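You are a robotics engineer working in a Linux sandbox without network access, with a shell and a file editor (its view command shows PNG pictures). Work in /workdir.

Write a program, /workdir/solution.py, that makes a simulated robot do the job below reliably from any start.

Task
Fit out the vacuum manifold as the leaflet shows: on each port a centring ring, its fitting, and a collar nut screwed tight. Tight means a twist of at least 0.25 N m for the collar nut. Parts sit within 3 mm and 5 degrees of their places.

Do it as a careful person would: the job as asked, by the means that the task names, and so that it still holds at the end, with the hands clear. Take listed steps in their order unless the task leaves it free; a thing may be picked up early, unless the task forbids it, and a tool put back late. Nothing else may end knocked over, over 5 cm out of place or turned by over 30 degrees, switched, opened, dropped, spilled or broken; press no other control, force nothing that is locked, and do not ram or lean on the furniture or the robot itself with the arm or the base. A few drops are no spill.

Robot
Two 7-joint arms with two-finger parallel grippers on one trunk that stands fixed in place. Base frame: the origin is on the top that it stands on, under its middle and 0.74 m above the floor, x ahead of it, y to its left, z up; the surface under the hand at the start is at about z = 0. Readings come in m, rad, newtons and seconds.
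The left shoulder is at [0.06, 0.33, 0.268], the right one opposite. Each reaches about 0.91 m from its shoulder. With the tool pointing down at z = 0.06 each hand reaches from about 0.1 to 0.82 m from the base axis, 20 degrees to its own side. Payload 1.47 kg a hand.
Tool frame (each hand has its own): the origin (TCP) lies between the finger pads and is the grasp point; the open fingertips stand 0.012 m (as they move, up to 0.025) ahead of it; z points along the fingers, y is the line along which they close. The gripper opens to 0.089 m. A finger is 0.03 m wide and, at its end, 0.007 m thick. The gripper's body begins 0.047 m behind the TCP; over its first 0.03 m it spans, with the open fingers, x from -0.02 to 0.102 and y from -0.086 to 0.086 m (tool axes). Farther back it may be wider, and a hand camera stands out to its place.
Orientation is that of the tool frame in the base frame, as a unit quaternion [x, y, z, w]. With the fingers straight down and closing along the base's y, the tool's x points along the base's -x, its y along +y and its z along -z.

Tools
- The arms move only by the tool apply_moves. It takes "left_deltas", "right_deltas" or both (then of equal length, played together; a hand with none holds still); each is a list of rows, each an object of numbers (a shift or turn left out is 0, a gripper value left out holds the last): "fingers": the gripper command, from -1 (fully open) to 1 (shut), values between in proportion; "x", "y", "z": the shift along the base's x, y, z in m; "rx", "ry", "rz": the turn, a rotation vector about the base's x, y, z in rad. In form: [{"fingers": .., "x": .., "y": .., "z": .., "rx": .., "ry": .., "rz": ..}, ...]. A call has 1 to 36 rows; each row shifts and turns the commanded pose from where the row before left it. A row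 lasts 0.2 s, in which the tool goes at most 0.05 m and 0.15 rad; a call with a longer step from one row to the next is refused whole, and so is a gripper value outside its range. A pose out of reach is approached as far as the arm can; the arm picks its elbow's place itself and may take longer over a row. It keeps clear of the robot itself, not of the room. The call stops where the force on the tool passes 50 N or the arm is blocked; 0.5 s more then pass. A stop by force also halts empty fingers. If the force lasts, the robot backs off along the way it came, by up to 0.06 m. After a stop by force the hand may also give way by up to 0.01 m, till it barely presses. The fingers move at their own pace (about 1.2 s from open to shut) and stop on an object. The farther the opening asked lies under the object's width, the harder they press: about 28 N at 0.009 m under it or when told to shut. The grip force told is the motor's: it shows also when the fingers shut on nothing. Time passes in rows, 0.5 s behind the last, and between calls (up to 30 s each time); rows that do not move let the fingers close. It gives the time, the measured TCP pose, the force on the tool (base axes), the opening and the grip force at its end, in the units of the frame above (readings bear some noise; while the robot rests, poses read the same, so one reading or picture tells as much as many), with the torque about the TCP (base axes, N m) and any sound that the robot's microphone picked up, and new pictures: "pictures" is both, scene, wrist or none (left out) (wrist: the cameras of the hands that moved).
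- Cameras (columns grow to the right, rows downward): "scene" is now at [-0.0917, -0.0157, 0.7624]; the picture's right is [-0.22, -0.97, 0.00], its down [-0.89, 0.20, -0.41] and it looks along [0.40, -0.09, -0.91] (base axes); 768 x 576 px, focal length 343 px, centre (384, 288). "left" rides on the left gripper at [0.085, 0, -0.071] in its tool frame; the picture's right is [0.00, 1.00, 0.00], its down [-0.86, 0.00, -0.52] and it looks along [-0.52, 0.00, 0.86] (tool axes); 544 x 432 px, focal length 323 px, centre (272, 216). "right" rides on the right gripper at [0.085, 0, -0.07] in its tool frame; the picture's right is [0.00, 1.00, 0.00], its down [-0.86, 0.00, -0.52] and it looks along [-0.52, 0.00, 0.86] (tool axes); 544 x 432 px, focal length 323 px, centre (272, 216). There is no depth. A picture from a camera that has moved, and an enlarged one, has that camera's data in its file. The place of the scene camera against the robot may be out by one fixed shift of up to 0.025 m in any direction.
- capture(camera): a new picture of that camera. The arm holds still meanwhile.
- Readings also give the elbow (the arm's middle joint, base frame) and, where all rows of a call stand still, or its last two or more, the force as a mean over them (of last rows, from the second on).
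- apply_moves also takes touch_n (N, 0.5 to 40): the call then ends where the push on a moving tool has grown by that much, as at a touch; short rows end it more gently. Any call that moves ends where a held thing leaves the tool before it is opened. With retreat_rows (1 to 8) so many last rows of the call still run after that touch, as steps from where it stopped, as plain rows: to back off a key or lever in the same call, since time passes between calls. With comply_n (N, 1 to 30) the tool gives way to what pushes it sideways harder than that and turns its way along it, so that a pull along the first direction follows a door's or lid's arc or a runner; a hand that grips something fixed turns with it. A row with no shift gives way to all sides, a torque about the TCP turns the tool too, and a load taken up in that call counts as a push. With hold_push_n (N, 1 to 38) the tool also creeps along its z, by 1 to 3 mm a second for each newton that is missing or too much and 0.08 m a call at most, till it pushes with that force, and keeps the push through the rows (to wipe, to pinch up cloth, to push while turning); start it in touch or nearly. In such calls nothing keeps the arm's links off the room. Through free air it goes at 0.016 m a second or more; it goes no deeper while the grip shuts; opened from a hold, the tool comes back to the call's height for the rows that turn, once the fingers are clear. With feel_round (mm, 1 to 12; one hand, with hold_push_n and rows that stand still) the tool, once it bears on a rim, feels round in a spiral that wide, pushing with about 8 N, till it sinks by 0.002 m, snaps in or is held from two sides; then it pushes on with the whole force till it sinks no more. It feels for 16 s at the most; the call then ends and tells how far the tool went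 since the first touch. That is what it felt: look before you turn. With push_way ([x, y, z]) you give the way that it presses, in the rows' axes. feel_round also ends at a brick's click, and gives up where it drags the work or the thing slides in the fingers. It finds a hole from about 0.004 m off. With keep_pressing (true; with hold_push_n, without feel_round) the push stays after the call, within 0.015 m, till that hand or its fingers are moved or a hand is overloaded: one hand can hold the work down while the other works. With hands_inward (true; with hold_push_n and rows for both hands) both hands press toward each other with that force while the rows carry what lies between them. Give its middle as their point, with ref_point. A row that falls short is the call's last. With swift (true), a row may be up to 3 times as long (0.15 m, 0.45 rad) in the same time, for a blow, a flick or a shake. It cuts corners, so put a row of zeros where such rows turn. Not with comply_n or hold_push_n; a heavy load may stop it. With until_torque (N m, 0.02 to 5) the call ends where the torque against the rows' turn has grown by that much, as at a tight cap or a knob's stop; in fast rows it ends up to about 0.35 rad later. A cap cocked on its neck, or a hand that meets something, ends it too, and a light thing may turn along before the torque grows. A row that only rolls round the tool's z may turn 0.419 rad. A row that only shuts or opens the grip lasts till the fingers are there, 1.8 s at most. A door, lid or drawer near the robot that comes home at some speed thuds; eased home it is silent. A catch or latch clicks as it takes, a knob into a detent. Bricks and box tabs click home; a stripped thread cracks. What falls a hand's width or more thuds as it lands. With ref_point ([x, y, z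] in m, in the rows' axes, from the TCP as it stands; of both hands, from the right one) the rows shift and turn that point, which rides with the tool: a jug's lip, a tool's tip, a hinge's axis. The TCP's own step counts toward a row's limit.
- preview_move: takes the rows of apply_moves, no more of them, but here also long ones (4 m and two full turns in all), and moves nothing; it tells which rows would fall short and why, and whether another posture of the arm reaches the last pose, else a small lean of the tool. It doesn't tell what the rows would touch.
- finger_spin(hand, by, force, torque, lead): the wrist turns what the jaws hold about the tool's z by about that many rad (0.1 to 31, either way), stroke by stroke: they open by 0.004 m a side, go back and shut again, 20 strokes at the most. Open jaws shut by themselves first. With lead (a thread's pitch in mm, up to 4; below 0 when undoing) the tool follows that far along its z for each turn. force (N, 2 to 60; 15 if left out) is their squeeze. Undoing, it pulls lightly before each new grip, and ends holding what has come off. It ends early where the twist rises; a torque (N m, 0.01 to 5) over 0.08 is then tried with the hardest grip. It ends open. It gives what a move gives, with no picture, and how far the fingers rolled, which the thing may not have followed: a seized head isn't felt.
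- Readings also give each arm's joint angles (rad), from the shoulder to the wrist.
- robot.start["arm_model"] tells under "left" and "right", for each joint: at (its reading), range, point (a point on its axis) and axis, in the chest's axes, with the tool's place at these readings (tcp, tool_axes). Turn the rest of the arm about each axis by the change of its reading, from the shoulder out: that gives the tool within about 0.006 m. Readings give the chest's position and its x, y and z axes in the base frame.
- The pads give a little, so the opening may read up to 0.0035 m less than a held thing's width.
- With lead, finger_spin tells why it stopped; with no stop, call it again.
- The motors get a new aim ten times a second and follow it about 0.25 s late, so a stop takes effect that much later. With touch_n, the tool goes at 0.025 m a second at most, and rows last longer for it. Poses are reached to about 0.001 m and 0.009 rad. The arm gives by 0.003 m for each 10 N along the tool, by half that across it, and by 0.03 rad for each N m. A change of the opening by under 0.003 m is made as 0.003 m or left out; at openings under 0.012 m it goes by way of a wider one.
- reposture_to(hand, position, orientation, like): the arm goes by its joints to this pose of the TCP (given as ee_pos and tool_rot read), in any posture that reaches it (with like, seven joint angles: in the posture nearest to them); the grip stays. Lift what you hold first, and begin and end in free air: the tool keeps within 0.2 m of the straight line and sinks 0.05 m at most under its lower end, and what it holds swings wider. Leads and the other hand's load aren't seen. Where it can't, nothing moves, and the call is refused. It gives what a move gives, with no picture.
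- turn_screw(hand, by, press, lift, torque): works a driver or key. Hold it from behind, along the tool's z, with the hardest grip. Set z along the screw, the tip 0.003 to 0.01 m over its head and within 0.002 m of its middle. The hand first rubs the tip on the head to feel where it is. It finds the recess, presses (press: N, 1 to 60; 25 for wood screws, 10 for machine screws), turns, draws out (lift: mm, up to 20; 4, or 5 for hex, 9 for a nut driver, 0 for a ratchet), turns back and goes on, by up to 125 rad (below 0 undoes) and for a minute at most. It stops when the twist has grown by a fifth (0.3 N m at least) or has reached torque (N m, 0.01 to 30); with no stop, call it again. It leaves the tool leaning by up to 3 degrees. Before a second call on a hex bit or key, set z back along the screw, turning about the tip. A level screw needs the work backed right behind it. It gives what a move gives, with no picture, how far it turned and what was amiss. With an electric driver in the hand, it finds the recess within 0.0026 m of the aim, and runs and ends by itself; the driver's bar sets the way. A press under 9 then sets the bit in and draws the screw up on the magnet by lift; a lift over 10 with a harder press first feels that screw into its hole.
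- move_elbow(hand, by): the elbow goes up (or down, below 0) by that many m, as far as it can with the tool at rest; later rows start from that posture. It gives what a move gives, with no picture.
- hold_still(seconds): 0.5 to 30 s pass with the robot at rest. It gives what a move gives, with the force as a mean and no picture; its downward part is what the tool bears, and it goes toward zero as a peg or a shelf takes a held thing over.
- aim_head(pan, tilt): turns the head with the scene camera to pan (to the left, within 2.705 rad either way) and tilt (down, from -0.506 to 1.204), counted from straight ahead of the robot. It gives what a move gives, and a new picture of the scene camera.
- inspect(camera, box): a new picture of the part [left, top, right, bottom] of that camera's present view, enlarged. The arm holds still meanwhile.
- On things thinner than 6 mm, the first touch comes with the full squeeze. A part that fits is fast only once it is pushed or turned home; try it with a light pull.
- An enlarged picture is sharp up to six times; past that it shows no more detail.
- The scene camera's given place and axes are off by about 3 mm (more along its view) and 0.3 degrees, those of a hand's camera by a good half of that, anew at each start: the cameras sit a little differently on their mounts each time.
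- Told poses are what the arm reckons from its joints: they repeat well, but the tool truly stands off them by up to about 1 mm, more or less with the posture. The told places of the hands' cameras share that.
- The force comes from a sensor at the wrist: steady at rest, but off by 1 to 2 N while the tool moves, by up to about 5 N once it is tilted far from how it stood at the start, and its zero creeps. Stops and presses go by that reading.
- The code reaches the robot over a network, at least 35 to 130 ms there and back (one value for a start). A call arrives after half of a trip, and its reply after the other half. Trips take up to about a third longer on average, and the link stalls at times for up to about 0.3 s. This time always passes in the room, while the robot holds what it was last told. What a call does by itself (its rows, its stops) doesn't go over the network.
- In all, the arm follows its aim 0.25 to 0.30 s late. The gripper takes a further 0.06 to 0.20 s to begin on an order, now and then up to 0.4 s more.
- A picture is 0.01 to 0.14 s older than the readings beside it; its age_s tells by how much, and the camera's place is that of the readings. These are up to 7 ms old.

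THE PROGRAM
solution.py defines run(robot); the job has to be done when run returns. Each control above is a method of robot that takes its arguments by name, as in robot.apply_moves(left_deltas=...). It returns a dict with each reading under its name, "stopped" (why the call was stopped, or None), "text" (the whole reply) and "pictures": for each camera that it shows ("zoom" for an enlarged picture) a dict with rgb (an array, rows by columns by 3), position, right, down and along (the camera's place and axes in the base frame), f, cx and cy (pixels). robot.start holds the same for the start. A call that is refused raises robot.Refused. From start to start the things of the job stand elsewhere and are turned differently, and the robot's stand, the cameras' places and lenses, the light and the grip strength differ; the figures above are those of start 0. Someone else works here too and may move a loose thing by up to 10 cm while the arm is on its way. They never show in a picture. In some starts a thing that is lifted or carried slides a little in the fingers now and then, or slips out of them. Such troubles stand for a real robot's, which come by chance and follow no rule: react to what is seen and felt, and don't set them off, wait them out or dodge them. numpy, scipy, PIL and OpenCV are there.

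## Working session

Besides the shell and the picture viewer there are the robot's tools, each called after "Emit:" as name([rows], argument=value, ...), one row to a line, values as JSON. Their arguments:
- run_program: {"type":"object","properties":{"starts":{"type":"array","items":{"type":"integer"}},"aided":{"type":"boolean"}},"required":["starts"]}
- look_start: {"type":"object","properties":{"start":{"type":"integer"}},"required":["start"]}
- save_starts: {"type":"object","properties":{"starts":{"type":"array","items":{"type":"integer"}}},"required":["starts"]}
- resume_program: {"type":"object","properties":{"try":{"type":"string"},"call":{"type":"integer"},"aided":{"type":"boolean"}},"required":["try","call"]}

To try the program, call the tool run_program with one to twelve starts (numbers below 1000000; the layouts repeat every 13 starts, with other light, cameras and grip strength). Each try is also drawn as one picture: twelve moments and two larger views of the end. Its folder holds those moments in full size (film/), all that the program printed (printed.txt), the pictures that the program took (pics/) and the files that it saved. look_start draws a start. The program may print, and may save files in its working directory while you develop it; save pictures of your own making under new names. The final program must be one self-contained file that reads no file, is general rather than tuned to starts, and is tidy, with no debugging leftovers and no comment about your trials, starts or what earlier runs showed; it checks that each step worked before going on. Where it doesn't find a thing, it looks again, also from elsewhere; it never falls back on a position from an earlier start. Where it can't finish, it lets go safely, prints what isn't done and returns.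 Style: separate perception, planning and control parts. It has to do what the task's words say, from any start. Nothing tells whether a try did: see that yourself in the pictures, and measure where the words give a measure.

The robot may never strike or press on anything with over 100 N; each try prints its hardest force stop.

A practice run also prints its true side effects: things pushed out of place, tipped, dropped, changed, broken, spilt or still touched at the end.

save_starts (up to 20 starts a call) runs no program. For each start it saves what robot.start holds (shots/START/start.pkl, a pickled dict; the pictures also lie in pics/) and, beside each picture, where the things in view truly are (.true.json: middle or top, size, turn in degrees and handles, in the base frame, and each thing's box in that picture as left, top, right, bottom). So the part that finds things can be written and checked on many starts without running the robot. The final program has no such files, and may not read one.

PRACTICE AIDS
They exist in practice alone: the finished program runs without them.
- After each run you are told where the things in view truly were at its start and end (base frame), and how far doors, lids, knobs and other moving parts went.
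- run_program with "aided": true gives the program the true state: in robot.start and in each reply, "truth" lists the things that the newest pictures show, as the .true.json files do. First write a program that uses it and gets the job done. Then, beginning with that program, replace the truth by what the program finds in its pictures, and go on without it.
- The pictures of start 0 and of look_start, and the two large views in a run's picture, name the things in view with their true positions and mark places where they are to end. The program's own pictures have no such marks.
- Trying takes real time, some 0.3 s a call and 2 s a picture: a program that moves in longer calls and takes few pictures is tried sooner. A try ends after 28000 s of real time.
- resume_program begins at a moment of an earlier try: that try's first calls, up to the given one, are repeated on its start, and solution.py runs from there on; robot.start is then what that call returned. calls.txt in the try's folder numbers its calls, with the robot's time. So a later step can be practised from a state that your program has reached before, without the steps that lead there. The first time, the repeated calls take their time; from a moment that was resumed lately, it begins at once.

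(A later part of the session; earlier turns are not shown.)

```bash
cd /workdir && cat src/p1*.py
```

```text
# ======================================================================================
# Perception: finding and measuring the round parts in the hand cameras' pictures
# ======================================================================================

FIXED = 1e-6  # the slack of a quantity that is taken as known


def log_colours(rgb):
    """Lightness, warmth and greenness; exposure and colour cast only add constants to them."""
    r, g, b = np.moveaxis(np.log(rgb + 4), -1, 0)
    return np.stack([(r + g + b) / 3, r - b, g - (r + b) / 2], -1)


def bench_colour(rgb):
    """The log colour of the blue-grey bench, or None if too little of it shows."""
    small = cv2.resize(rgb.astype(np.float32), None, fx=0.25, fy=0.25, interpolation=cv2.INTER_AREA)
    colours = log_colours(small).reshape(-1, 3)
    light, warm, green = colours.T
    bluish = colours[(warm > -0.65) & (warm < -0.04) & (abs(green - 0.03) < 0.08) & (light > 3.6)]
    if len(bluish) < 0.12 * len(colours):
        return None
    warmth = np.percentile(bluish[:, 1], 12)
    for _ in range(4):
        alike = bluish[np.argsort(abs(bluish[:, 1] - warmth))[:len(colours) // 10]]
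        warmth = np.median(alike[:, 1])
    return np.median(bluish[abs(bluish[:, 1] - warmth) < 0.1], 0)


@dataclass(eq=False)
class Camera:
    """A pinhole camera; the columns of its pose are right, down and along."""
    pose: Pose
    f: float
    centre: np.ndarray
    size: tuple

    def depth(self, points):
        return (points - self.pose.p) @ self.pose.axis

    def project(self, points):
        local = (points - self.pose.p) @ self.pose.R
        return self.centre + self.f * local[..., :2] / np.maximum(local[..., 2:], 1e-3)

    def rays(self, pixels):
        flat = (pixels - self.centre) / self.f
        return flat @ self.pose.R[:, :2].T + self.pose.axis

    def at_height(self, pixels, z):
        rays = self.rays(pixels)
        return self.pose.p + rays * (z - self.pose.p[2]) / np.minimum(rays[..., 2:], -1e-3)

    def cover(self, solids, margin=0):
        """The mask of the pixels that convex solids, each given by its points, take up."""
        mask = np.zeros(self.size, np.uint8)
        for points in solids:
            if self.depth(points).min() > 0.005:
                outline = cv2.convexHull(np.round(self.project(points)).astype(np.int32))
                cv2.fillConvexPoly(mask, outline, 1)
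        return cv2.dilate(mask, np.ones((2 * margin + 1,) * 2, np.uint8)) > 0

    def past_fingers(self, tool, opening):
        """The mask of the pixels that the fingers leave free."""
        boxes = [tool @ grid(*box.T) for box in finger_boxes(opening)]
        return ~self.cover(boxes, int(0.008 * self.f))


def look_up(image, pixels):
    """The image's values at these pixels, zero outside of it."""
    column, row = np.moveaxis(np.round(pixels).astype(int), -1, 0)
    inside = (row >= 0) & (row < image.shape[0]) & (column >= 0) & (column < image.shape[1])
    return image[row * inside, column * inside] * inside


class View:
    """One picture, with the finishes and the edges that show in it."""

    def __init__(self, rgb, camera, bench, open_pixels):
        self.rgb, self.camera, self.bench = rgb.astype(np.float32), camera, bench
        self.open = open_pixels

    def without(self, solids):
        """The same picture with the pixels of these solids left out."""
        view = copy.copy(self)
        view.open = self.open & ~self.camera.cover(solids, int(0.006 * self.camera.f))
        return view

    def shows(self, points):
        return look_up(self.open, self.camera.project(points))

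    @cached_property
    def colours(self):
        return np.moveaxis(log_colours(cv2.GaussianBlur(self.rgb, (0, 0), 0.8)) - self.bench, -1, 0)

    @cached_property
    def finishes(self):
        """For each finish, how well each pixel agrees with it, from 0 to 1."""
        light, warm, green = self.colours
        brass = ramp(warm, 0.42, 0.62) * ramp(green, 0.01, 0.08)
        blue = ramp(warm, -0.2, -0.42)
        plain = (1 - brass) * (1 - blue) * ramp(abs(green), 0.25, 0.15)
        black = ramp(light - np.clip(warm, 0, 0.3), -0.55, -0.85) * plain
        dark = np.maximum(black, ramp(light, 0.0, -0.2) * ramp(warm, 0.14, 0.24) * plain)
        pale = ramp(light + 2 * np.clip(warm, -0.1, 0.3), 0.3, 0.6) * plain
        bench = ramp(abs(warm), 0.24, 0.12) * ramp(abs(green), 0.14, 0.07)
        return {BENCH: bench, BLACK: black, DARK: dark, BRASS: brass, BLUE: blue, PALE: pale}

    @cached_property
    def slopes(self):
        fine = log_colours(cv2.GaussianBlur(self.rgb, (0, 0), 0.7) + 40)
        coarse = log_colours(cv2.GaussianBlur(self.rgb, (0, 0), 1.1) + 40)
        channels = np.dstack([fine[..., 0], 0.6 * coarse[..., 1]])
        return np.dstack([cv2.Sobel(channels, cv2.CV_32F, *way, scale=1 / 8) for way in ((1, 0), (0, 1))])

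    def contrast(self, pixels, normals):
        """The edge strength at pixels[i, j] across normals[i]."""
        slopes = cv2.remap(self.slopes, pixels.astype(np.float32), None, cv2.INTER_CUBIC)
        return norm(slopes[..., :2] * normals[:, None, :1] + slopes[..., 2:] * normals[:, None, 1:])

    def nearest_edges(self, pixels, normals, reach):
        """How far along each normal the likeliest edge lies; NaN where there is none in reach."""
        offsets = np.arange(-np.ceil(reach) - 1, np.ceil(reach) + 1.1, 0.5)
        profile = self.contrast(pixels[:, None] + offsets[:, None] * normals[:, None], normals)
        before, here, after = profile[:, :-2], profile[:, 1:-1], profile[:, 2:]
        peaks = (here > before) & (here >= after) & (here > 0.018)
        merit = peaks * np.sqrt(here) * np.exp(-(offsets[1:-1] / reach) ** 2)
        best = np.arange(len(pixels)), merit.argmax(1)
        bend = np.minimum(before[best] - 2 * here[best] + after[best], -1e-9)
        found = offsets[1:-1][best[1]] + 0.25 * (before[best] - after[best]) / bend
        return np.where(peaks[best], found, np.nan)

    def bare_bench(self, known):
        """The mask of the pixels that show the bench, its tape, or only the known solids on it."""
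        light, warm, green = self.colours
        mat = (abs(warm - 0.2) < 0.2) & (green > 0.12) & (green < 0.35) & (light > -0.8)
        top = ((self.finishes[BENCH] > 0.5) & (light > -1.0) & (light < 0.45)) | mat
        top = ndimage.median_filter(top.astype(np.uint8), 5) > 0
        labels, _ = ndimage.label(ndimage.binary_opening(top, iterations=2))
        top = (np.bincount(labels.ravel())[labels] > 1500) & (labels > 0)
        tape = ndimage.binary_dilation(self.finishes[BRASS] > 0.3) & ndimage.binary_dilation(top, iterations=12)
        bare = (top | tape | self.camera.cover(known, 5)).astype(np.uint8)
        return (cv2.morphologyEx(bare, cv2.MORPH_CLOSE, np.ones((7, 7), np.uint8)) > 0) & self.open


@dataclass(eq=False)
class Part:
    """A part as seen: `likeness` rates its colours and `support` its edges, each from 0 to 1."""
    shape: Shape
    pose: Pose
    likeness: float = 1.0
    support: float = 1.0

    @property
    def middle(self):
        return self.pose @ self.shape.middle

    @property
    def hull(self):
        return self.pose @ self.shape.hull

    @property
    def block(self):
        return Block(self.pose, self.shape.height, self.shape.radius)

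    @property
    def tilt(self):
        return angle_between(self.pose.axis, Z)

    @property
    def merit(self):
        return self.likeness + self.support


class Template:
    """The finishes that a shape in some pose would show to a camera, as points in space."""

    def __init__(self, camera, shape, pose, on_bench, cells=28):
        middle, back = pose @ shape.middle, pose.inverse()
        across = swing(Z, middle - camera.pose.p)[:, :2]
        steps = np.linspace(-1.25, 1.25, cells) * shape.extent
        rays = middle + grid(steps, steps) @ across.T - camera.pose.p
        reach, face = shape.cast(back @ camera.pose.p, rays @ back.R.T)
        hit = np.isfinite(reach)
        points = camera.pose.p + rays * np.where(hit, reach, 1)[:, None]
        finish = np.where(hit, shape.finish[face], MIRROR)
        if pose.axis[2] < 0.8:  # on a fallen part, bare metal is pale where it mirrors the ceiling
            normals = (unit(level(back @ points)) * shape.normals[face, :1] + Z * shape.normals[face, 1:]) @ pose.R.T
            upward = unit(rays - 2 * normals * np.sum(rays * normals, 1, keepdims=True))[:, 2]
            finish = np.where(hit & (finish >= PALE), np.where(upward > 0.4, PALE, MIRROR), finish)
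        if on_bench:
            gap = ndimage.distance_transform_edt(~hit.reshape(cells, cells)).ravel()
            finish[(gap > 1) & (gap < 3.5)] = BENCH
        self.groups = {f: points[finish == f] for f in range(MIRROR) if np.sum(finish == f) > 2}
        self.anchor = self.groups.get(shape.cue, points[hit]).mean(0)

    def likeness(self, view, shifts):
        """How well the picture agrees with the template at each of these shifts."""
        total = weights = 0
        for finish, points in self.groups.items():
            pixels = view.camera.project(points + shifts[:, None])
            seen = look_up(view.open, pixels)
            agreement = np.where(seen, look_up(view.finishes[finish], pixels), 0.45).mean(1)
            weight = min(len(points), 60) ** 0.5
            total, weights = total + weight * np.log(agreement + 0.05), weights + weight
        return np.exp(total / weights) - 0.05


def traced(view, shape, pose):
    """The shape's lines as the view should show them: points, their pixels and pixel normals."""
    points, tangents = shape.lines(pose.inverse() @ view.camera.pose.p)
    pixels = view.camera.project(pose @ points)
    along = unit(view.camera.project(pose @ (points + 1e-4 * tangents)) - pixels)
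    seen = look_up(view.open, pixels)
    return (pose @ points)[seen], pixels[seen], along[seen, ::-1] * (1, -1), seen.mean()


def fit_edges(view, shape, pose, slack, axes=np.eye(3), search=0.003, squash=FIXED):
    """Move the pose until the shape's lines lie on the picture's edges.

    `slack` tells how far the pose may be off along and about the columns of `axes`, and the
    lines are first sought within `search` along the two loosest of them. `squash` is the share
    by which the shape may give along the second column.
    Gives the pose and the share of the lines that found an edge.
    """
    camera, slack = view.camera, np.array([*slack, squash])
    points, pixels, normals, share = traced(view, shape, pose)
    if share < 0.35:
        return pose, 0.0
    scale = camera.f / camera.depth(pose @ shape.middle)
    steps = np.linspace(-search, search, 2 * int(np.clip(search * scale, 3, 14)) + 1)
    shifts = np.zeros((len(steps) ** 2, 3))
    shifts[:, np.argsort(-slack[:3], kind="stable")[:2]] = grid(steps, steps)
    every = len(points) // 120 + 1
    strength = view.contrast(camera.project(points[::every, None] + shifts @ axes.T), normals[::every])
    merit = np.sqrt(strength).mean(0) * (1 - 0.04 * norm(shifts / slack[:3]) ** 2)
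    change = np.r_[shifts[merit.argmax()], 0, 0, 0, 0]
    pose = pose.shifted(axes @ change[:3])
    for reach in np.maximum(np.array([1.5, 1.2, 0.9, 0.7, 0.5, 0.5]) * 1e-3 * scale, 1.2):
        points, pixels, normals, share = traced(view, shape, pose)
        if share < 0.35:
            return pose, 0.0
        misses = np.nan_to_num(view.nearest_edges(pixels, normals, reach), nan=1e3)
        middle, across = pose @ shape.middle, np.outer(axes[:, 1], axes[:, 1])
        motions = [*axes.T, *(np.cross(axis, points - middle) for axis in axes.T), (points - middle) @ across]
        slopes = np.stack([np.sum((camera.project(points + 1e-5 * motion) - pixels) * normals, 1)
                           for motion in motions], 1) / 1e-5
        weights = 0.3 / (1 + (misses / (0.7 * reach)) ** 2) ** 2
        step = np.linalg.solve((slopes.T * weights) @ slopes + np.diag(slack ** -2),
                               (slopes.T * weights) @ misses - change / slack ** 2)
        change += step
        pose = pose.turned(turn(axes @ step[3:6]) + step[6] * across, middle).shifted(axes @ step[:3])
    return pose, float(np.mean(abs(misses - slopes @ step) < max(0.7, 0.0004 * scale)))


def resting(shape, axis):
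    """The shape with its axis this way and its middle over the origin, touching the bench."""
    pose = Pose(np.zeros(3), swing(Z, axis))
    return pose.shifted(-level(pose @ shape.middle) - Z * (pose @ shape.hull)[:, 2].min())


def leaning(angle, count):
    """So many directions all round that lean by this angle from straight up."""
    return np.sin(angle) * heading(np.arange(count) * 2 * np.pi / count) + np.cos(angle) * Z


@lru_cache
def fallen_poses(shape):
    """The ways in which a part can come to rest on the bench, apart from upright."""
    if shape is RING:
        return [resting(shape, axis) for axis in (*leaning(np.pi / 2, 16)[:8], *leaning(0.5, 6))]
    lying = min(np.arange(np.pi / 2, 1.9, 0.02), key=lambda angle: (resting(shape, leaning(angle, 1)[0]) @ shape.middle)[2])
    return [resting(shape, axis) for axis in (-Z, *leaning(lying, 16), *leaning(0.5, 6))]


def blobs(view, finish, height, limit=14):
    """Pixels at the middles of part-sized patches of a finish."""
    camera, cell = view.camera, 0.003
    span = 1.5 * (camera.pose.p[2] - height)
    steps = np.arange(-span, span, cell)
    pixels = camera.project(level(camera.pose.p) + grid(steps, steps, [height])).reshape(len(steps), -1, 2)
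    plan = look_up(view.finishes[finish] * view.open, pixels).astype(np.float32)
    size = 0.016 if finish == BRASS else 0.011
    response = cv2.GaussianBlur(plan, (0, 0), size / cell) - 0.8 * cv2.GaussianBlur(plan, (0, 0), 2.2 * size / cell)
    peaks = (response == ndimage.maximum_filter(response, 7)) & (response > 0.13)
    return pixels[peaks][np.argsort(-response[peaks])[:limit]]


def match_colours(view, shape, pose, blob=None):
    """Slide the pose level, from the blob's pixel if one is given, to where the colours fit best."""
    camera, shift = view.camera, np.zeros(3)
    if blob is not None:
        middle = pose @ shape.middle
        pose = pose.shifted(camera.at_height(blob, middle[2]) - middle)
    template = Template(camera, shape, pose, on_bench=np.min(pose @ shape.hull @ Z) < 0.001)
    if blob is not None:
        shift = camera.at_height(blob, template.anchor[2]) - template.anchor
    for step in (0.003, 0.001):
        shifts = shift + grid(*[step * np.arange(-3, 4)] * 2, [0])
        likeness = template.likeness(view, shifts) - norm(shifts - shift)
        shift = shifts[likeness.argmax()]
        if likeness.max() < 0.35:
            break
    return Part(shape, pose.shifted(shift), float(likeness.max()), 0.0)


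def match_resting(view, part):
    """The part fitted to the edges, with its lowest point kept as high as it is. Upright ones stay so."""
    if part.likeness < 0.45:
        return part
< truncated lines 309-320 >
...1, 0.01, 0.005, 0.2, 0.2, 0.2))
    return Part(part.shape, pose, part.likeness, support)


def best_match(view, shape, poses, blob=None, refine=match_resting):
    """The best part that shows near one of these poses, or at the blob in such an attitude."""
    likeliest = sorted((match_colours(view, shape, pose, blob) for pose in poses), key=lambda part: -part.likeness)
    best = max((refine(view, part) for part in likeliest[:6]), key=lambda part: part.merit)
    if best.support and abs(best.pose.axis[2]) < 0.8:
        turned = [best.pose.turned(turn(Z * yaw), best.middle) for yaw in (-0.24, -0.16, -0.08, 0, 0.08, 0.16, 0.24)]
        best = max((refine(view, match_colours(view, shape, pose)) for pose in turned), key=lambda part: part.merit)
    return best


PLAUSIBLE, CERTAIN = 1.0, 1.5  # merits of a part in a whole picture and in an enlarged one


def find_parts(view, shape, poses):
    """All that looks like a part of this shape, in the attitude and at the height of one of the poses."""
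    matches = [best_match(view, shape, poses, blob) for blob in blobs(view, shape.cue, (poses[0] @ shape.middle)[2])]
    return distinct(part for part in matches if part.merit > PLAUSIBLE)


def distinct(parts):
    """The best of each bunch of parts that claim the same room."""
    kept = []
    for part in sorted(parts, key=lambda part: -part.merit):
        if all(norm(part.middle - other.middle) > 0.03 for other in kept):
            kept.append(part)
    return kept


def find_held(view, tool, load, opening):
    """The load, in the tool frame, after any sliding or swinging between the fingers."""
    shape = load.shape
    roundness, squash = (opening / RING.width, 0.02) if shape is RING else (1, FIXED)
    hand = tool @ Pose(np.zeros(3), np.diag([1, roundness, 1]))

    def fitted(pose, slack):
        pose, support = fit_edges(view, shape, hand @ pose, slack, tool.R, 0.004, squash)
        pose = tool.inverse() @ pose
        return Part(shape, Pose(pose.p, swing(Z, unit(pose.axis))), support=support)

    moved = Part(shape, load.pose, support=0.0)
    for pitch, slide in sorted(grid(np.arange(-3, 4) * 0.15, (0, 0.005, 0.01)), key=lambda way: norm(way / (30, 1))):
        guess = load.pose.turned(turn(Y * pitch), load.pose @ shape.waist).shifted(Z * slide)
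        moved = max(moved, fitted(guess, (0.004, 0.003, 0.002, 0.002, 0.1, FIXED)), key=lambda part: part.support)
        if moved.support > 0.8:
            break
    if abs(moved.middle[2] - load.middle[2]) > 0.0018 or angle_between(moved.pose.axis, load.pose.axis) > 0.035:
        return moved
    start = load.pose.shifted(level(moved.middle - load.middle))
    return fitted(start, (0.004, 0.003, FIXED, FIXED, FIXED, FIXED))


def lettering(word, width, height):
    """The word in dark capitals of this size on a pale ground."""
    sheet = np.zeros((120, 480), np.uint8)
    cv2.putText(sheet, word, (10, 100), cv2.FONT_HERSHEY_SIMPLEX, 3, 255, 10)
    left, top, wide, high = cv2.boundingRect(sheet)
    ink = cv2.resize(sheet[top:top + high, left:left + wide], (width, height), interpolation=cv2.INTER_AREA)
    return cv2.GaussianBlur(255 - np.pad(ink, 3).astype(np.float32), (0, 0), 1)


class Manifold:
    """The manifold, with its origin under the middle port and y along the row of ports."""

    def __init__(self, pose):
        self.pose = pose
        self.stacks = [[PORT] for _ in FITTINGS]
        self.label_scores = np.zeros((len(FITTINGS), len(FITTINGS)))

    @classmethod
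    def among(cls, ports):
        """The manifold, if three of the things that look like ports stand in a row as its ports do."""
        places = sorted((level(port.middle) for port in ports), key=lambda place: -place[1])
        for first, middle, last in itertools.permutations(places, 3):
            if abs(norm(first - last) - 2 * PORT_SPACING) < 0.01 and norm(first + last - 2 * middle) < 0.015:
                return cls(Pose((first + last) / 2, turn(Z * (bearing(first - last) - np.pi / 2))))
        return None

    def layers(self, port):
        """All that belongs on this port, from the bottom up."""
        return [PORT, RING, FITTINGS[self.names[port]], NUT]

    def missing(self):
        """The ports and shapes of the parts that are not yet home, in the leaflet's order."""
        return [(port, self.layers(port)[layer]) for layer in (1, 2, 3)
                for port, stack in enumerate(self.stacks) if layer >= len(stack)]

    def home(self, port, shape):
        """The part as it sits on this port when it is home."""
        return Part(shape, Pose(self.pose @ np.array([0, (1 - port) * PORT_SPACING, SEAT[shape]])))

    def stack(self, port):
        return [self.home(port, shape) for shape in self.stacks[port]]

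    def body(self):
        return [Block(self.pose, 0.02, half_sides=(0.038, 0.134)), Block(self.pose, 0.062, half_sides=(0.028, 0.134))]

    def towers(self):
        """For each port a block round all that stands on it."""
        return [Block(Pose(level(self.home(port, PORT).middle)), max(SEAT[shape] + shape.height for shape in stack),
                      max(shape.radius for shape in stack)) for port, stack in enumerate(self.stacks)]

    def port_under(self, part):
        """The port on which the part lies, if any."""
        for port in PORTS:
            if part.middle[2] > PORT_TOP and norm(level(part.middle - self.home(port, PORT).middle)) < 0.025:
                return port
        return None

    def past_fitting(self, view, port):
        """The view without the body of this port's fitting, which hides some of its nut."""
        fitting = self.home(port, self.layers(port)[2])
        return view.without([fitting.pose @ (fitting.shape.hull * (0.75, 0.75, 0.8) + Z * 0.011)])

    def match(self, view, port, shape):
        """What the view shows of such a part, upright on this port."""
        return best_match(view, shape, [self.home(port, shape).pose])

    def uppermost(self, view, port):
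        """The part that lies on top on this port, however it lies."""
        matches = []
        for shape in self.layers(port)[:len(self.stacks[port]) + 1]:
            home = self.home(port, shape)
            perched = [home.pose.turned(swing(Z, axis), home.middle).shifted(Z * 0.005) for axis in (Z, *leaning(0.2, 6))]
            for poses in ([home.pose], perched):
                matches.append(best_match(self.past_fitting(view, port) if shape is NUT else view, shape, poses,
                                          refine=match_freely))
        return max(matches, key=lambda part: part.merit - 0.5 * part.tilt)

    def read_labels(self, view):
        """Rate each name against each of the sloping labels on the camera's side."""
        side = np.sign((self.pose.inverse() @ view.camera.pose.p)[0])
        down, right = np.array([0.75 * side, 0, -0.66]), side * Y
        rows, columns = np.arange(-0.016, 0.016, 0.0005), np.arange(-0.03, 0.03, 0.0005)
        for port, scores in enumerate(self.label_scores):
            points = grid(rows, columns) @ [down, right] + (0.03 * side, (1 - port) * PORT_SPACING, 0.014)
            pixels = view.camera.project(self.pose @ points).reshape(len(rows), -1, 2)
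            label = cv2.remap(view.rgb.mean(2), pixels.astype(np.float32), None, cv2.INTER_CUBIC)
            for k, word in enumerate(FITTINGS):
                for width, height in itertools.product(range(80, 94, 2), (16, 19, 22)):
                    fit = cv2.matchTemplate(label, lettering(word, width, height), cv2.TM_CCOEFF_NORMED)
                    scores[k] = max(scores[k], fit.max())

    @property
    def names(self):
        """The ports' names by their labels, or None while these are not legible."""
        order = max(itertools.permutations(PORTS), key=lambda order: self.label_scores[PORTS, order].sum())
        return [list(FITTINGS)[k] for k in order] if self.label_scores[PORTS, order].mean() > 0.55 else None


class Eye:
    """A hand camera: makes views of its pictures and learns how it truly sits on its mount."""

    MOUNT_SLACK = np.array([0.0015, 0.0015, 0.002, 0.003, 0.003, 0.003])

    def __init__(self):
        self.correction = Pose(np.zeros(3))
        self.calibrated = False
        self.bench = np.array([4.5, -0.3, 0.03])

    def view(self, picture, tool, opening, enlarged=False):
        axes = Rotation.from_matrix(np.c_[picture["right"], picture["down"], picture["along"]])
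        camera = Camera(Pose(np.array(picture["position"]), axes.as_matrix()) @ self.correction, picture["f"],
                        np.array([picture["cx"], picture["cy"]]) - 0.5, picture["rgb"].shape[:2])
        bench = None if enlarged else bench_colour(picture["rgb"])
        if bench is not None:
            self.bench = bench
        return View(picture["rgb"], camera, self.bench, camera.past_fingers(tool, opening))

    def calibrate(self, sightings, frame):
        """Fit the mount to sightings, each a camera pose, a landmark and where that seemed to be.

        The landmarks are given in a level frame that is roughly known; gives it as it then is.
        """
        told = [pose @ self.correction.inverse() for pose, _, _ in sightings]
        sights = [pose.inverse() @ seen for pose, _, seen in sightings]
        marks = np.array([mark for _, mark, _ in sightings])

        def mount_and_frame(x):
            slip = x[:6] * self.MOUNT_SLACK
            return Pose(slip[:3], turn(slip[3:])), frame @ Pose(level(x[6:]) / 1000, turn(Z * x[6:] / 100))

        def misfit(x):
            correction, placed = mount_and_frame(x)
            eyes = np.array([pose @ correction.p for pose in told])
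            rays = np.array([pose @ correction @ sight for pose, sight in zip(told, sights)]) - eyes
            points = eyes + rays * ((marks - eyes) / rays[:, 2:])[:, 2:]
            return np.r_[(points - placed @ marks)[:, :2].ravel() / 0.0004, x[:6]]

        self.correction, placed = mount_and_frame(least_squares(misfit, np.zeros(9), loss="soft_l1", f_scale=2).x)
        self.calibrated = True
        return placed


class BenchMap:
    """For each cell of the bench, how tall an unknown thing there could be and how well it was searched."""

    CELL, TALLEST = 0.01, 0.28
    CORNER, SIZE = np.array([-0.3, -1.2, 0.0]), (130, 240)

    def __init__(self):
        self.cells = (self.CORNER + self.CELL * grid(*map(np.arange, self.SIZE), [0])).reshape(*self.SIZE, 3)
        self.ceiling = np.full(self.SIZE, self.TALLEST)
        self.unsearched = np.ones(self.SIZE)
        for block in ROBOT_STAND:
            self.ceiling[block.distance(self.cells + Z * block.pose.p[2]) < 0.02] = 0

    def at(self, layer, points):
        return look_up(layer, (points - self.CORNER)[..., 1::-1] / self.CELL)

    def carve(self, view, known):
        """Lower the ceiling to every line of sight that reaches the bare bench."""
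        bare = ndimage.binary_erosion(view.bare_bench(known), iterations=2)
        for height in np.arange(0, self.TALLEST, 0.02):
            if height < view.camera.pose.p[2] - 0.08:
                free = look_up(bare, view.camera.project(self.cells + Z * height))
                self.ceiling[free] = np.minimum(self.ceiling[free], height)
        searched = self.in_sight(view.camera, view.open, self.cells)
        empty = look_up(bare, view.camera.project(self.cells))
        self.unsearched[searched] *= np.where(empty, 0.05, 0.5)[searched]

    @staticmethod
    def in_sight(camera, open_pixels, cells):
        """Whether a part on each cell would show whole, and large enough to be known."""
        return (look_up(open_pixels, camera.project(cells)) & look_up(open_pixels, camera.project(cells + Z * 0.05))
                & (norm(cells - camera.pose.p) < min(0.56, 1.6 * camera.pose.p[2])))


class Scene:
    """All that is known of the bench: the manifold, the loose parts and the free room.

    `astray` holds, for each shape of which a part went missing, where that was last known to be.
    """

    def __init__(self):
        self.manifold, self.ports, self.loose, self.map, self.astray = None, [], [], BenchMap(), {}

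    def parts(self, shape):
        return [part for part in self.loose if part.shape is shape]

    def blocks(self):
        """The known things on the bench."""
        fixed = self.manifold.body() + self.manifold.towers() if self.manifold else []
        return fixed + [part.block for part in self.loose]

    def forget(self, part):
        self.loose = [known for known in self.loose if known is not part]

    def lose(self, part):
        """Note that the part may now lie anywhere, and any way up."""
        self.forget(part)
        self.map.unsearched[:] = 1
        self.astray[part.shape] = part.middle

    def attitudes(self, shape):
        return [resting(shape, Z)] + (fallen_poses(shape) if shape in self.astray else [])

    def observe(self, view, magnify):
        """Bring all up to date from a view; `magnify` gives an enlarged view of some points."""
        if not self.manifold:
            self.ports = distinct(self.ports + find_parts(view, PORT, [Pose(Z * SEAT[PORT])]))
            self.manifold = Manifold.among(self.ports)
        bench = view.without([block.hull for block in self.manifold.towers()] if self.manifold else [])
        seen = distinct(part for shape in LOOSE_SHAPES for part in find_parts(bench, shape, self.attitudes(shape)))
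        self.loose = [part for part in self.loose if not self.has_gone(bench, part)]
        for part in seen:
            if bench.shows(part.hull).mean() > 0.7:
                self.note(part, magnify)
        self.map.carve(view, [block.hull for block in self.blocks()])

    @staticmethod
    def has_gone(view, part):
        if not view.shows(part.hull).all() or norm(part.middle - view.camera.pose.p) > 0.3:
            return False
        return Template(view.camera, part.shape, part.pose, False).likeness(view, np.zeros((1, 3)))[0] < 0.15

    def note(self, part, magnify):
        """Move a known part to where it now shows, or take up a new one after a closer look."""
        for known in self.parts(part.shape):
            if norm(known.middle - part.middle) < 0.01 and angle_between(known.pose.axis, part.pose.axis) < 0.3:
                known.pose = known.pose.shifted(level(part.middle - known.middle))
                return
        view = magnify(part.hull)
        blob = view.camera.project(Template(view.camera, part.shape, part.pose, False).anchor)
        upright = best_match(view, part.shape, [resting(part.shape, Z)], blob)
        part = best_match(view, part.shape, [part.pose, *self.attitudes(part.shape)], blob)
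        if part.tilt < 0.1:
            part = upright
        rivals = [known for known in self.loose if norm(known.middle - part.middle) < 0.03]
        if part.merit > max([CERTAIN] + [rival.merit for rival in rivals if rival.shape is not part.shape]):
            self.loose = [known for known in self.loose if known not in rivals] + [part]
```

```bash
cd /workdir && sed -n 303,322p src/p1*.py; cat src/p2*.py src/p3*.py
```

```text
def match_resting(view, part):
    """The part fitted to the edges, with its lowest point kept as high as it is. Upright ones stay so."""
    if part.likeness < 0.45:
        return part
    shape, standing = part.shape, abs(part.pose.axis[2]) > 0.9999
    pose, support = fit_edges(view, shape, part.pose, (0.01, 0.01, 0.001, *[0.005 if standing else 0.2] * 3))
    rest = resting(shape, (part.pose if standing else pose).axis).shifted(Z * part.hull[:, 2].min())
    middle = view.camera.at_height(view.camera.project(pose @ shape.middle), (rest @ shape.middle)[2])
    return Part(shape, rest.shifted(level(middle)), part.likeness, support)


def match_freely(view, part):
    """The part fitted to the edges, with its height and its tilt measured too."""
    if part.likeness < 0.45:
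        return part
    pose, support = fit_edges(view, part.shape, part.pose, (0.01, 0.01, 0.005, 0.2, 0.2, 0.2))
    return Part(part.shape, pose, part.likeness, support)

# ======================================================================================
# Planning: where a hand should go, and by which way
# ======================================================================================

DOWN = np.diag([-1.0, 1.0, -1.0])
YAWS = np.linspace(0, 2 * np.pi, 36, endpoint=False)
JAW_PLAY = 0.014  # how much wider than a part the fingers open round it
HOVER = 0.05  # the gap through which the camera sees a port past the held part


class Reach:
    """One arm's workspace. A stance is a tool pose as seen from the shoulder: azimuth, radius,
    height, two leans and the roll, which is zero when the camera points outward."""

    def __init__(self, shoulder):
        self.shoulder, self.outward = shoulder, np.sign(shoulder[1])

    def pose(self, stance):
        azimuth, radius, height, *lean, roll = stance
        return Pose(level(self.shoulder) + radius * heading(azimuth) + Z * height,
                    turn(Z * azimuth) @ turn((*lean, 0)) @ turn(Z * (np.pi + roll)) @ DOWN)

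    def stance(self, pose, roll_near=0.0):
        offset = level(pose.p - self.shoulder)
        attitude = turn(-Z * bearing(offset)) @ pose.R
        lean = swing(-Z, attitude[:, 2])
        roll = roll_near + wrap(bearing(lean.T @ attitude[:, 0]) - roll_near)
        return np.array([bearing(offset), norm(offset), pose.p[2], *rotation_vector(lean)[:2], roll])

    def stretch(self, point, axis=-Z):
        """0 with the elbow at ease, 1 with the arm as folded or as straight as it goes."""
        wrist = point - 0.247 * axis - self.shoulder
        span = np.hypot(wrist @ axis, norm(np.cross(wrist, axis)) - 0.076)
        return np.maximum(np.maximum(0.19 - span, span - 0.575), 0) / 0.05

    def strain(self, pose):
        """The cost of a pose near the ends of the joints; infinite beyond them."""
        worst = max(self.stretch(pose.p, pose.axis), (abs(self.stance(pose)[5]) - 2.1) / 0.65)
        return 0.5 * worst ** 2 if worst < 1 else np.inf

    def serves(self, part):
        """Whether the arm can work at ease over this part."""
        return self.stretch(part.middle + Z * 0.1) < 0.5

    def resting_place(self, roll):
        return self.pose((self.outward * 0.9, 0.3, 0.36, 0, 0, np.clip(roll, -1.5, 1.5)))


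@lru_cache
def gripper_points(millimetres_open):
    """Points all over the gripper, in the tool frame."""
    points = []
    for boxes, spacing in ((finger_boxes(millimetres_open / 1000), 0.016), (BODY_BOXES, 0.027)):
        for low, high in boxes:
            shares = grid(*[np.linspace(0, 1, int(side / spacing) + 2) for side in abs(high - low)])
            points.append(low + shares[(shares % 1 == 0).any(1)] * (high - low))
    return np.concatenate(points)


class Room:
    """The obstacles at one moment: known solids, and the space that was never seen to be free."""

    def __init__(self, scene):
        self.map, self.blocks = scene.map, scene.blocks() + ROBOT_STAND
        self.ceiling = ndimage.gaussian_filter(scene.map.ceiling, 1.5)

    def gap(self, points, target=None):
        """How near the points come to a known solid other than the target part and its port."""
        def spared(block):
            return target and block.radius and norm(level(block.middle - target.middle)) < 0.015

        return min(block.distance(points).min() for block in self.blocks if not spared(block))

    def risk(self, points):
        """How deep the points reach into unseen space."""
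        return max(0.0, np.max(self.map.at(self.ceiling, points) - points[:, 2]))

    def hazard(self, points, wanted_gap, target=None):
        gap = self.gap(points, target)
        if gap < 0.002 or points[:, 2].min() < 0.001:
            return np.inf
        return 3 * max(0.0, 1 - gap / wanted_gap) ** 2 + 15 * self.risk(points)

    def elbow_room(self):
        """For each cell of the map, how far off the nearest thing is."""
        free = ndimage.distance_transform_edt(self.map.ceiling < 0.01) * self.map.CELL
        cells = self.map.cells
        return np.min([free] + [block.distance(cells + Z * block.pose.p[2]) for block in self.blocks], 0)


@dataclass(eq=False)
class Goal:
    """A pose for an arm's tool, entered in a straight line from a stand-off, to work on a target."""
    arm: "Arm"
    pose: Pose
    standoff: Pose
    cost: float = 0.0
    target: Part = None


def ranked(goals, room, opening, shunned, tries=24):
    """The feasible goals, best first; those like a shunned pose or an earlier goal come later."""
    hand = gripper_points(round(opening * 1000))
    places, attitudes = np.array([goal.pose.p for goal in goals]), np.array([goal.pose.R for goal in goals])

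    def resemblance(pose):
        return np.exp(-(norm(places - pose.p) / 0.05) ** 2 - 8 * np.sum((attitudes - pose.R) ** 2, (1, 2)))

    def difficulty(goal):
        reach, way = goal.arm.reach, np.linspace(0, goal.standoff.p - goal.pose.p, 4)
        strain = max(reach.strain(goal.pose), reach.strain(goal.standoff))
        if np.isinf(strain):
            return strain
        return (strain + 0.03 * abs(reach.stance(goal.pose)[5] - goal.arm.stance[5])
                + room.hazard((goal.pose @ hand + way[:, None]).reshape(-1, 3), 0.013, goal.target))

    costs = np.array([goal.cost for goal in goals], float) + 2 * sum(resemblance(pose) for pose in shunned)
    rated = set()
    while tries and np.isfinite(costs.min()):
        best = costs.argmin()
        if best in rated:
            yield goals[best]
            costs += resemblance(goals[best].pose)
            costs[best], tries = np.inf, tries - 1
        else:
            rated.add(best)
            costs[best] += difficulty(goals[best])


def plan_route(reach, start, pose, room, hand, slanted):
    """Poses that lead up, round the shoulder and down to `pose`, as low as is safe; or None.

    The hand rises and sinks on the spot, or, on a slanted route, while it goes.
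    """
    end = reach.stance(pose)
    change = end - start
    steps = np.max(abs(change) * ((start[1] + end[1]) / 0.06, 1 / 0.03, 0, 10, 10, 1 / 0.27))
    shares = np.linspace(0, 1, min(int(steps) + 2, 26))
    timings = [shares, ramp(shares, 0, 0.4), ramp(shares, 0.6, 1)]
    best, least = None, np.inf
    for lift, outward, rolling in itertools.product(np.arange(0, 0.3, 0.04), range(3), range(3)):
        height = max(start[2], end[2]) + lift
        cost = 4 * lift + 0.1 * (outward > 0) + 0.1 * (rolling > 0)
        if cost >= least or height > 0.45:
            continue
        progress = np.stack([timings[k] for k in (0, outward, 0, outward, outward, rolling)], 1)
        cruise = start + progress * change
        cruise[:, 2] = np.interp(shares, (0, 0.5, 0.6, 1), (start[2], height, height, end[2])) if slanted else height
        rise = np.linspace(start, cruise[0], int((cruise[0, 2] - start[2]) / 0.03) + 1)[1:]
        sink = np.linspace(end, cruise[-1], int((cruise[-1, 2] - end[2]) / 0.03) + 1)[1:]
        for stance in (*cruise[1:-1], *rise, *sink):
            tool = reach.pose(stance)
            cost += room.hazard(tool @ hand, 0.025) + 20 * max(0, reach.stretch(tool.p, tool.axis) - 0.9)
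            if cost >= least:
                break
        else:
            best, least = [reach.pose(stance) for stance in cruise] + [pose], cost
    return best


def grasps(part, arm, cost):
    """All ways for the arm to grip the part across its waist."""
    shape, axis = part.shape, part.pose.axis
    standing = abs(axis[2]) > 0.98
    yaws = YAWS if standing else bearing(axis) + np.array([0, np.pi])
    leans = np.arange(-4, 5) * 0.25 if part.tilt < 0.2 else np.arange(-9, 10) * 0.125
    tip = fingertip(shape.width)
    for yaw, lean in itertools.product(yaws, leans):
        attitude = turn(Z * yaw) @ DOWN @ turn(Y * lean)
        low_side = -np.sign(attitude[2, 0]) if lean else 0
        point = part.pose @ shape.waist - attitude @ (0.008 * low_side, 0, tip - shape.overlap)
        lowest = point[2] + attitude[2] @ (FINGER_HALF_WIDTH * low_side, 0, tip)
        pose = Pose(point + Z * max(0, 0.0025 - lowest), attitude)
        clear = max(SENSOR.height, part.hull[:, 2].max()) + 0.015 - lowest
        for retreat in [Z, pose.axis / pose.axis[2]] if lean else [Z]:
            yield Goal(arm, pose, pose.shifted(clear * retreat), cost + 4 * angle_between(axis, -pose.axis), part)


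def holding(load, yaw, spot, tilt=0.0):
    """The tool pose at which the load stands on this spot, with only this much of its tilt left."""
    righting = rotation_vector(swing(load.pose.axis, -Z))
    attitude = turn(Z * yaw) @ DOWN @ turn(righting - tilt * unit(righting))
    return Pose(spot - level(attitude @ load.middle) - Z * np.min(load.hull @ attitude[2]), attitude)


def placings(arm, load, home, below):
    """All ways for the arm to bring a load home on a port, over the part below."""
    rise = below.hull[:, 2].max() + HOVER - home.pose.p[2]
    poses = [holding(load, yaw, home.pose.p) for yaw in YAWS]
    return [Goal(arm, pose, pose.shifted(Z * rise), target=home) for pose in poses]


def set_downs(arm, room, taker):
    """Ways for the arm to put its load on a free spot where `taker` can grip it from straight above."""
    cells, goals = room.map.cells, []
    merit = (np.minimum(room.elbow_room(), 0.09) - 0.1 * norm(cells - level(arm.tool.p))
             - 0.1 * arm.reach.stretch(cells) - 0.1 * taker.reach.stretch(cells)
             - 0.5 * np.max([0.13 - block.distance(cells + Z * 0.1) for block in ROBOT_STAND], 0).clip(0))
    for _ in range(5):
        spot = cells.reshape(-1, 3)[merit.argmax()]
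        for yaw, tilt in itertools.product(YAWS, (0, 0.2, np.pi / 2)):
            pose = holding(arm.load, yaw, spot, tilt)
            goals.append(Goal(arm, pose, pose.shifted(Z * 0.06), 4 * tilt - 10 * merit.max()))
        merit[norm(cells - spot) < 0.07] = -np.inf
    return goals


def vantages(arm, bench_map, chance, cost):
    """The arm's best places to look from, for a thing that has this chance of being on each cell."""
    cells, chance = bench_map.cells[::2, ::2], chance[::2, ::2] / chance[::2, ::2].sum()
    open_pixels, goals = arm.camera.past_fingers(Pose(np.zeros(3)), FULL_OPENING), []
    for stance in grid(np.arange(-4, 5) * 0.4, (0.25, 0.35, 0.45, 0.55), (0.22, 0.33), [0], [0], np.arange(-2, 3) * 1.1):
        pose = arm.reach.pose(stance)
        camera = replace(arm.camera, pose=pose @ arm.camera.pose)
        gain = chance[bench_map.in_sight(camera, open_pixels, cells)].sum()
        goals.append(Goal(arm, pose, pose, cost - 0.5 * np.log(gain + 1e-6)))
    return sorted(goals, key=lambda goal: goal.cost)[:150]


def overlooks(arm, point, height, roll):
    """Poses over this point, with a roll as near as may be to the one asked."""
    azimuth, radius = arm.reach.stance(Pose(point, DOWN))[:2]
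    for change in np.arange(-4, 5) * 0.2:
        pose = arm.reach.pose((azimuth, radius, height, 0, 0, roll + change))
        yield Goal(arm, pose, pose, abs(change))
# ======================================================================================
# Control: one arm with its gripper and its camera
# ======================================================================================

class Mishap(Exception):
    """A step did not work out; it may be tried again."""


class Arm:
    """Drives one arm. `aim` is the pose last commanded, `load` the held part in the tool frame."""

    def __init__(self, robot, side):
        self.robot, self.side, self.eye, self.load = robot, side, Eye(), None
        start = robot.start
        self.reach = Reach(np.add(start["arm_model"][side]["point"][0], start["chest position"]))
        self.read(start)
        self.aim = self.tool
        camera = self.eye.view(start["pictures"][side], self.tool, self.opening).camera
        self.camera = replace(camera, pose=self.tool.inverse() @ camera.pose)

    def read(self, reply):
        """Take over a reply's readings; gives why the call was stopped, if it was."""
        def reading(name):
            return np.array(reply[f"{self.side}_{name}"], float)

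        self.tool = Pose(reading("ee_pos"), Rotation.from_quat(reading("tool_rot")).as_matrix())
        self.stance = self.reach.stance(self.tool, self.reach.outward * reading("joint angles")[6])
        self.opening, self.squeeze = float(reading("opening")), float(reading("gripper_force"))
        self.elbow, self.force = reading("elbow"), reading("ft_force")
        return reply["stopped"] or ""

    @property
    def held(self):
        """The load in the base frame."""
        return Part(self.load.shape, self.tool @ self.load.pose)

    def look(self):
        reply = self.robot.capture(camera=self.side)
        return self.eye.view(reply["pictures"][self.side], self.tool, self.opening)

    def magnify(self, points):
        """An enlarged view that takes in these points."""
        pixels = self.camera.project(self.tool.inverse() @ points)
        low, high, size = pixels.min(0), pixels.max(0), np.array(self.camera.size[::-1])
        half = size / 2 * np.clip(np.max((1.2 * (high - low) + 24) / size), 1 / 6, 1)
        middle = np.clip((low + high) / 2, half, size - half)
        reply = self.robot.inspect(camera=self.side, box=[round(edge) for edge in (*middle - half, *middle + half)])
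        return self.eye.view(reply["pictures"]["zoom"], self.tool, self.opening, enlarged=True)

    def rows(self, poses, pace, turn_pace):
        """The rows that lead from the aim through these poses, each within the two paces."""
        rows = []
        for before, pose in zip([self.aim, *poses], poses):
            shift, spin = pose.p - before.p, rotation_vector(pose.R @ before.R.T)
            count = int(max(norm(shift) / pace, norm(spin) / turn_pace)) + 1
            rows += [dict(zip(("x", "y", "z", "rx", "ry", "rz"), (np.r_[shift, spin] / count).tolist()))] * count
        return rows

    def can_follow(self, poses):
        try:
            reply = self.robot.preview_move(**{f"{self.side}_deltas": self.rows(poses, 1.0, 2.0)})
        except self.robot.Refused:
            return False
        return "fall short" not in reply["text"]

    def play(self, rows, **options):
        """Run the rows; tells whether a touch that was asked for ended them."""
        for first in range(0, len(rows), 36):
            reply = self.robot.apply_moves(**{f"{self.side}_deltas": rows[first:first + 36]}, **options)
            stopped = self.read(reply)
            if stopped:
                self.aim = self.tool
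                if "asked" not in stopped:
                    raise Mishap(stopped)
                return True
        return False

    def move(self, poses, pace=0.048, opening=None, **options):
        """Go through the poses at so many metres a row; tells whether a touch ended the move."""
        fingers = {} if opening is None else self.finger_row(opening)
        if self.play([row | fingers for row in self.rows(poses + poses[-1:], pace, 0.148)], **options):
            return True
        miss, skew = self.tool.p - poses[-1].p, rotation_vector(self.tool.R @ poses[-1].R.T)
        self.aim = Pose(poses[-1].p + miss / 2, turn(skew / 2) @ poses[-1].R)
        if norm(miss) > 0.006 or norm(skew) > 0.06:
            self.aim = self.tool
            raise Mishap(f"the {self.side} arm fell short of its goal")
        return False

    def settle(self, pose):
        """Go to the pose, and edge closer while the tool stands beside it."""
        for _ in range(4):
            self.move([pose], pace=0.02)
            if norm(level(self.tool.p - pose.p)) < 0.0005:
                break

    def rise_to(self, height, **options):
        return self.move([self.aim.shifted(Z * (height - self.aim.p[2]))], pace=0.02, **options)

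    @staticmethod
    def finger_row(opening):
        return {"fingers": float(np.clip(1 - 2 * opening / FULL_OPENING, -1, 1))}

    def grips(self, shape):
        return self.squeeze > 0.6 and abs(self.opening - shape.width) < 0.007

    def still_holds(self):
        self.read(self.robot.hold_still(seconds=0.5))
        return self.grips(self.load.shape)

    def grip(self, part):
        """Shut the fingers on the part; a rubber ring is only nipped, so that it stays round."""
        self.play([self.finger_row(RING.width - 0.005 if part.shape is RING else 0)])
        if not self.grips(part.shape):
            return False
        pose = self.tool.inverse() @ part.pose
        pose = pose.turned(swing(pose.axis, pose.axis * (1, 0, 1)), pose @ part.shape.waist)
        self.load = Part(part.shape, pose.shifted(-Y * (pose @ part.shape.waist)))
        return True

    def release(self, opening):
        self.load = None
        self.play([self.finger_row(opening)])

    def raise_elbow(self):
        """Bring the elbow back over the line from the shoulder to the hand if it has sunk aside."""
        if abs(np.cross(heading(self.stance[0]), self.elbow - self.reach.shoulder)[2]) > 0.06:
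            with suppress(self.robot.Refused):
                self.read(self.robot.move_elbow(hand=self.side, by=0.2))
                self.aim = self.tool

    def spin(self, angle, torque):
        """Screw what lies between the fingers; tells whether the twist rose to this torque."""
        reply = self.robot.finger_spin(hand=self.side, by=angle, force=30, torque=torque,
                                       lead=float(np.sign(angle) * THREAD_PITCH * 1000))
        stopped = self.read(reply)
        self.aim = self.tool
        return "torque asked" in stopped
```

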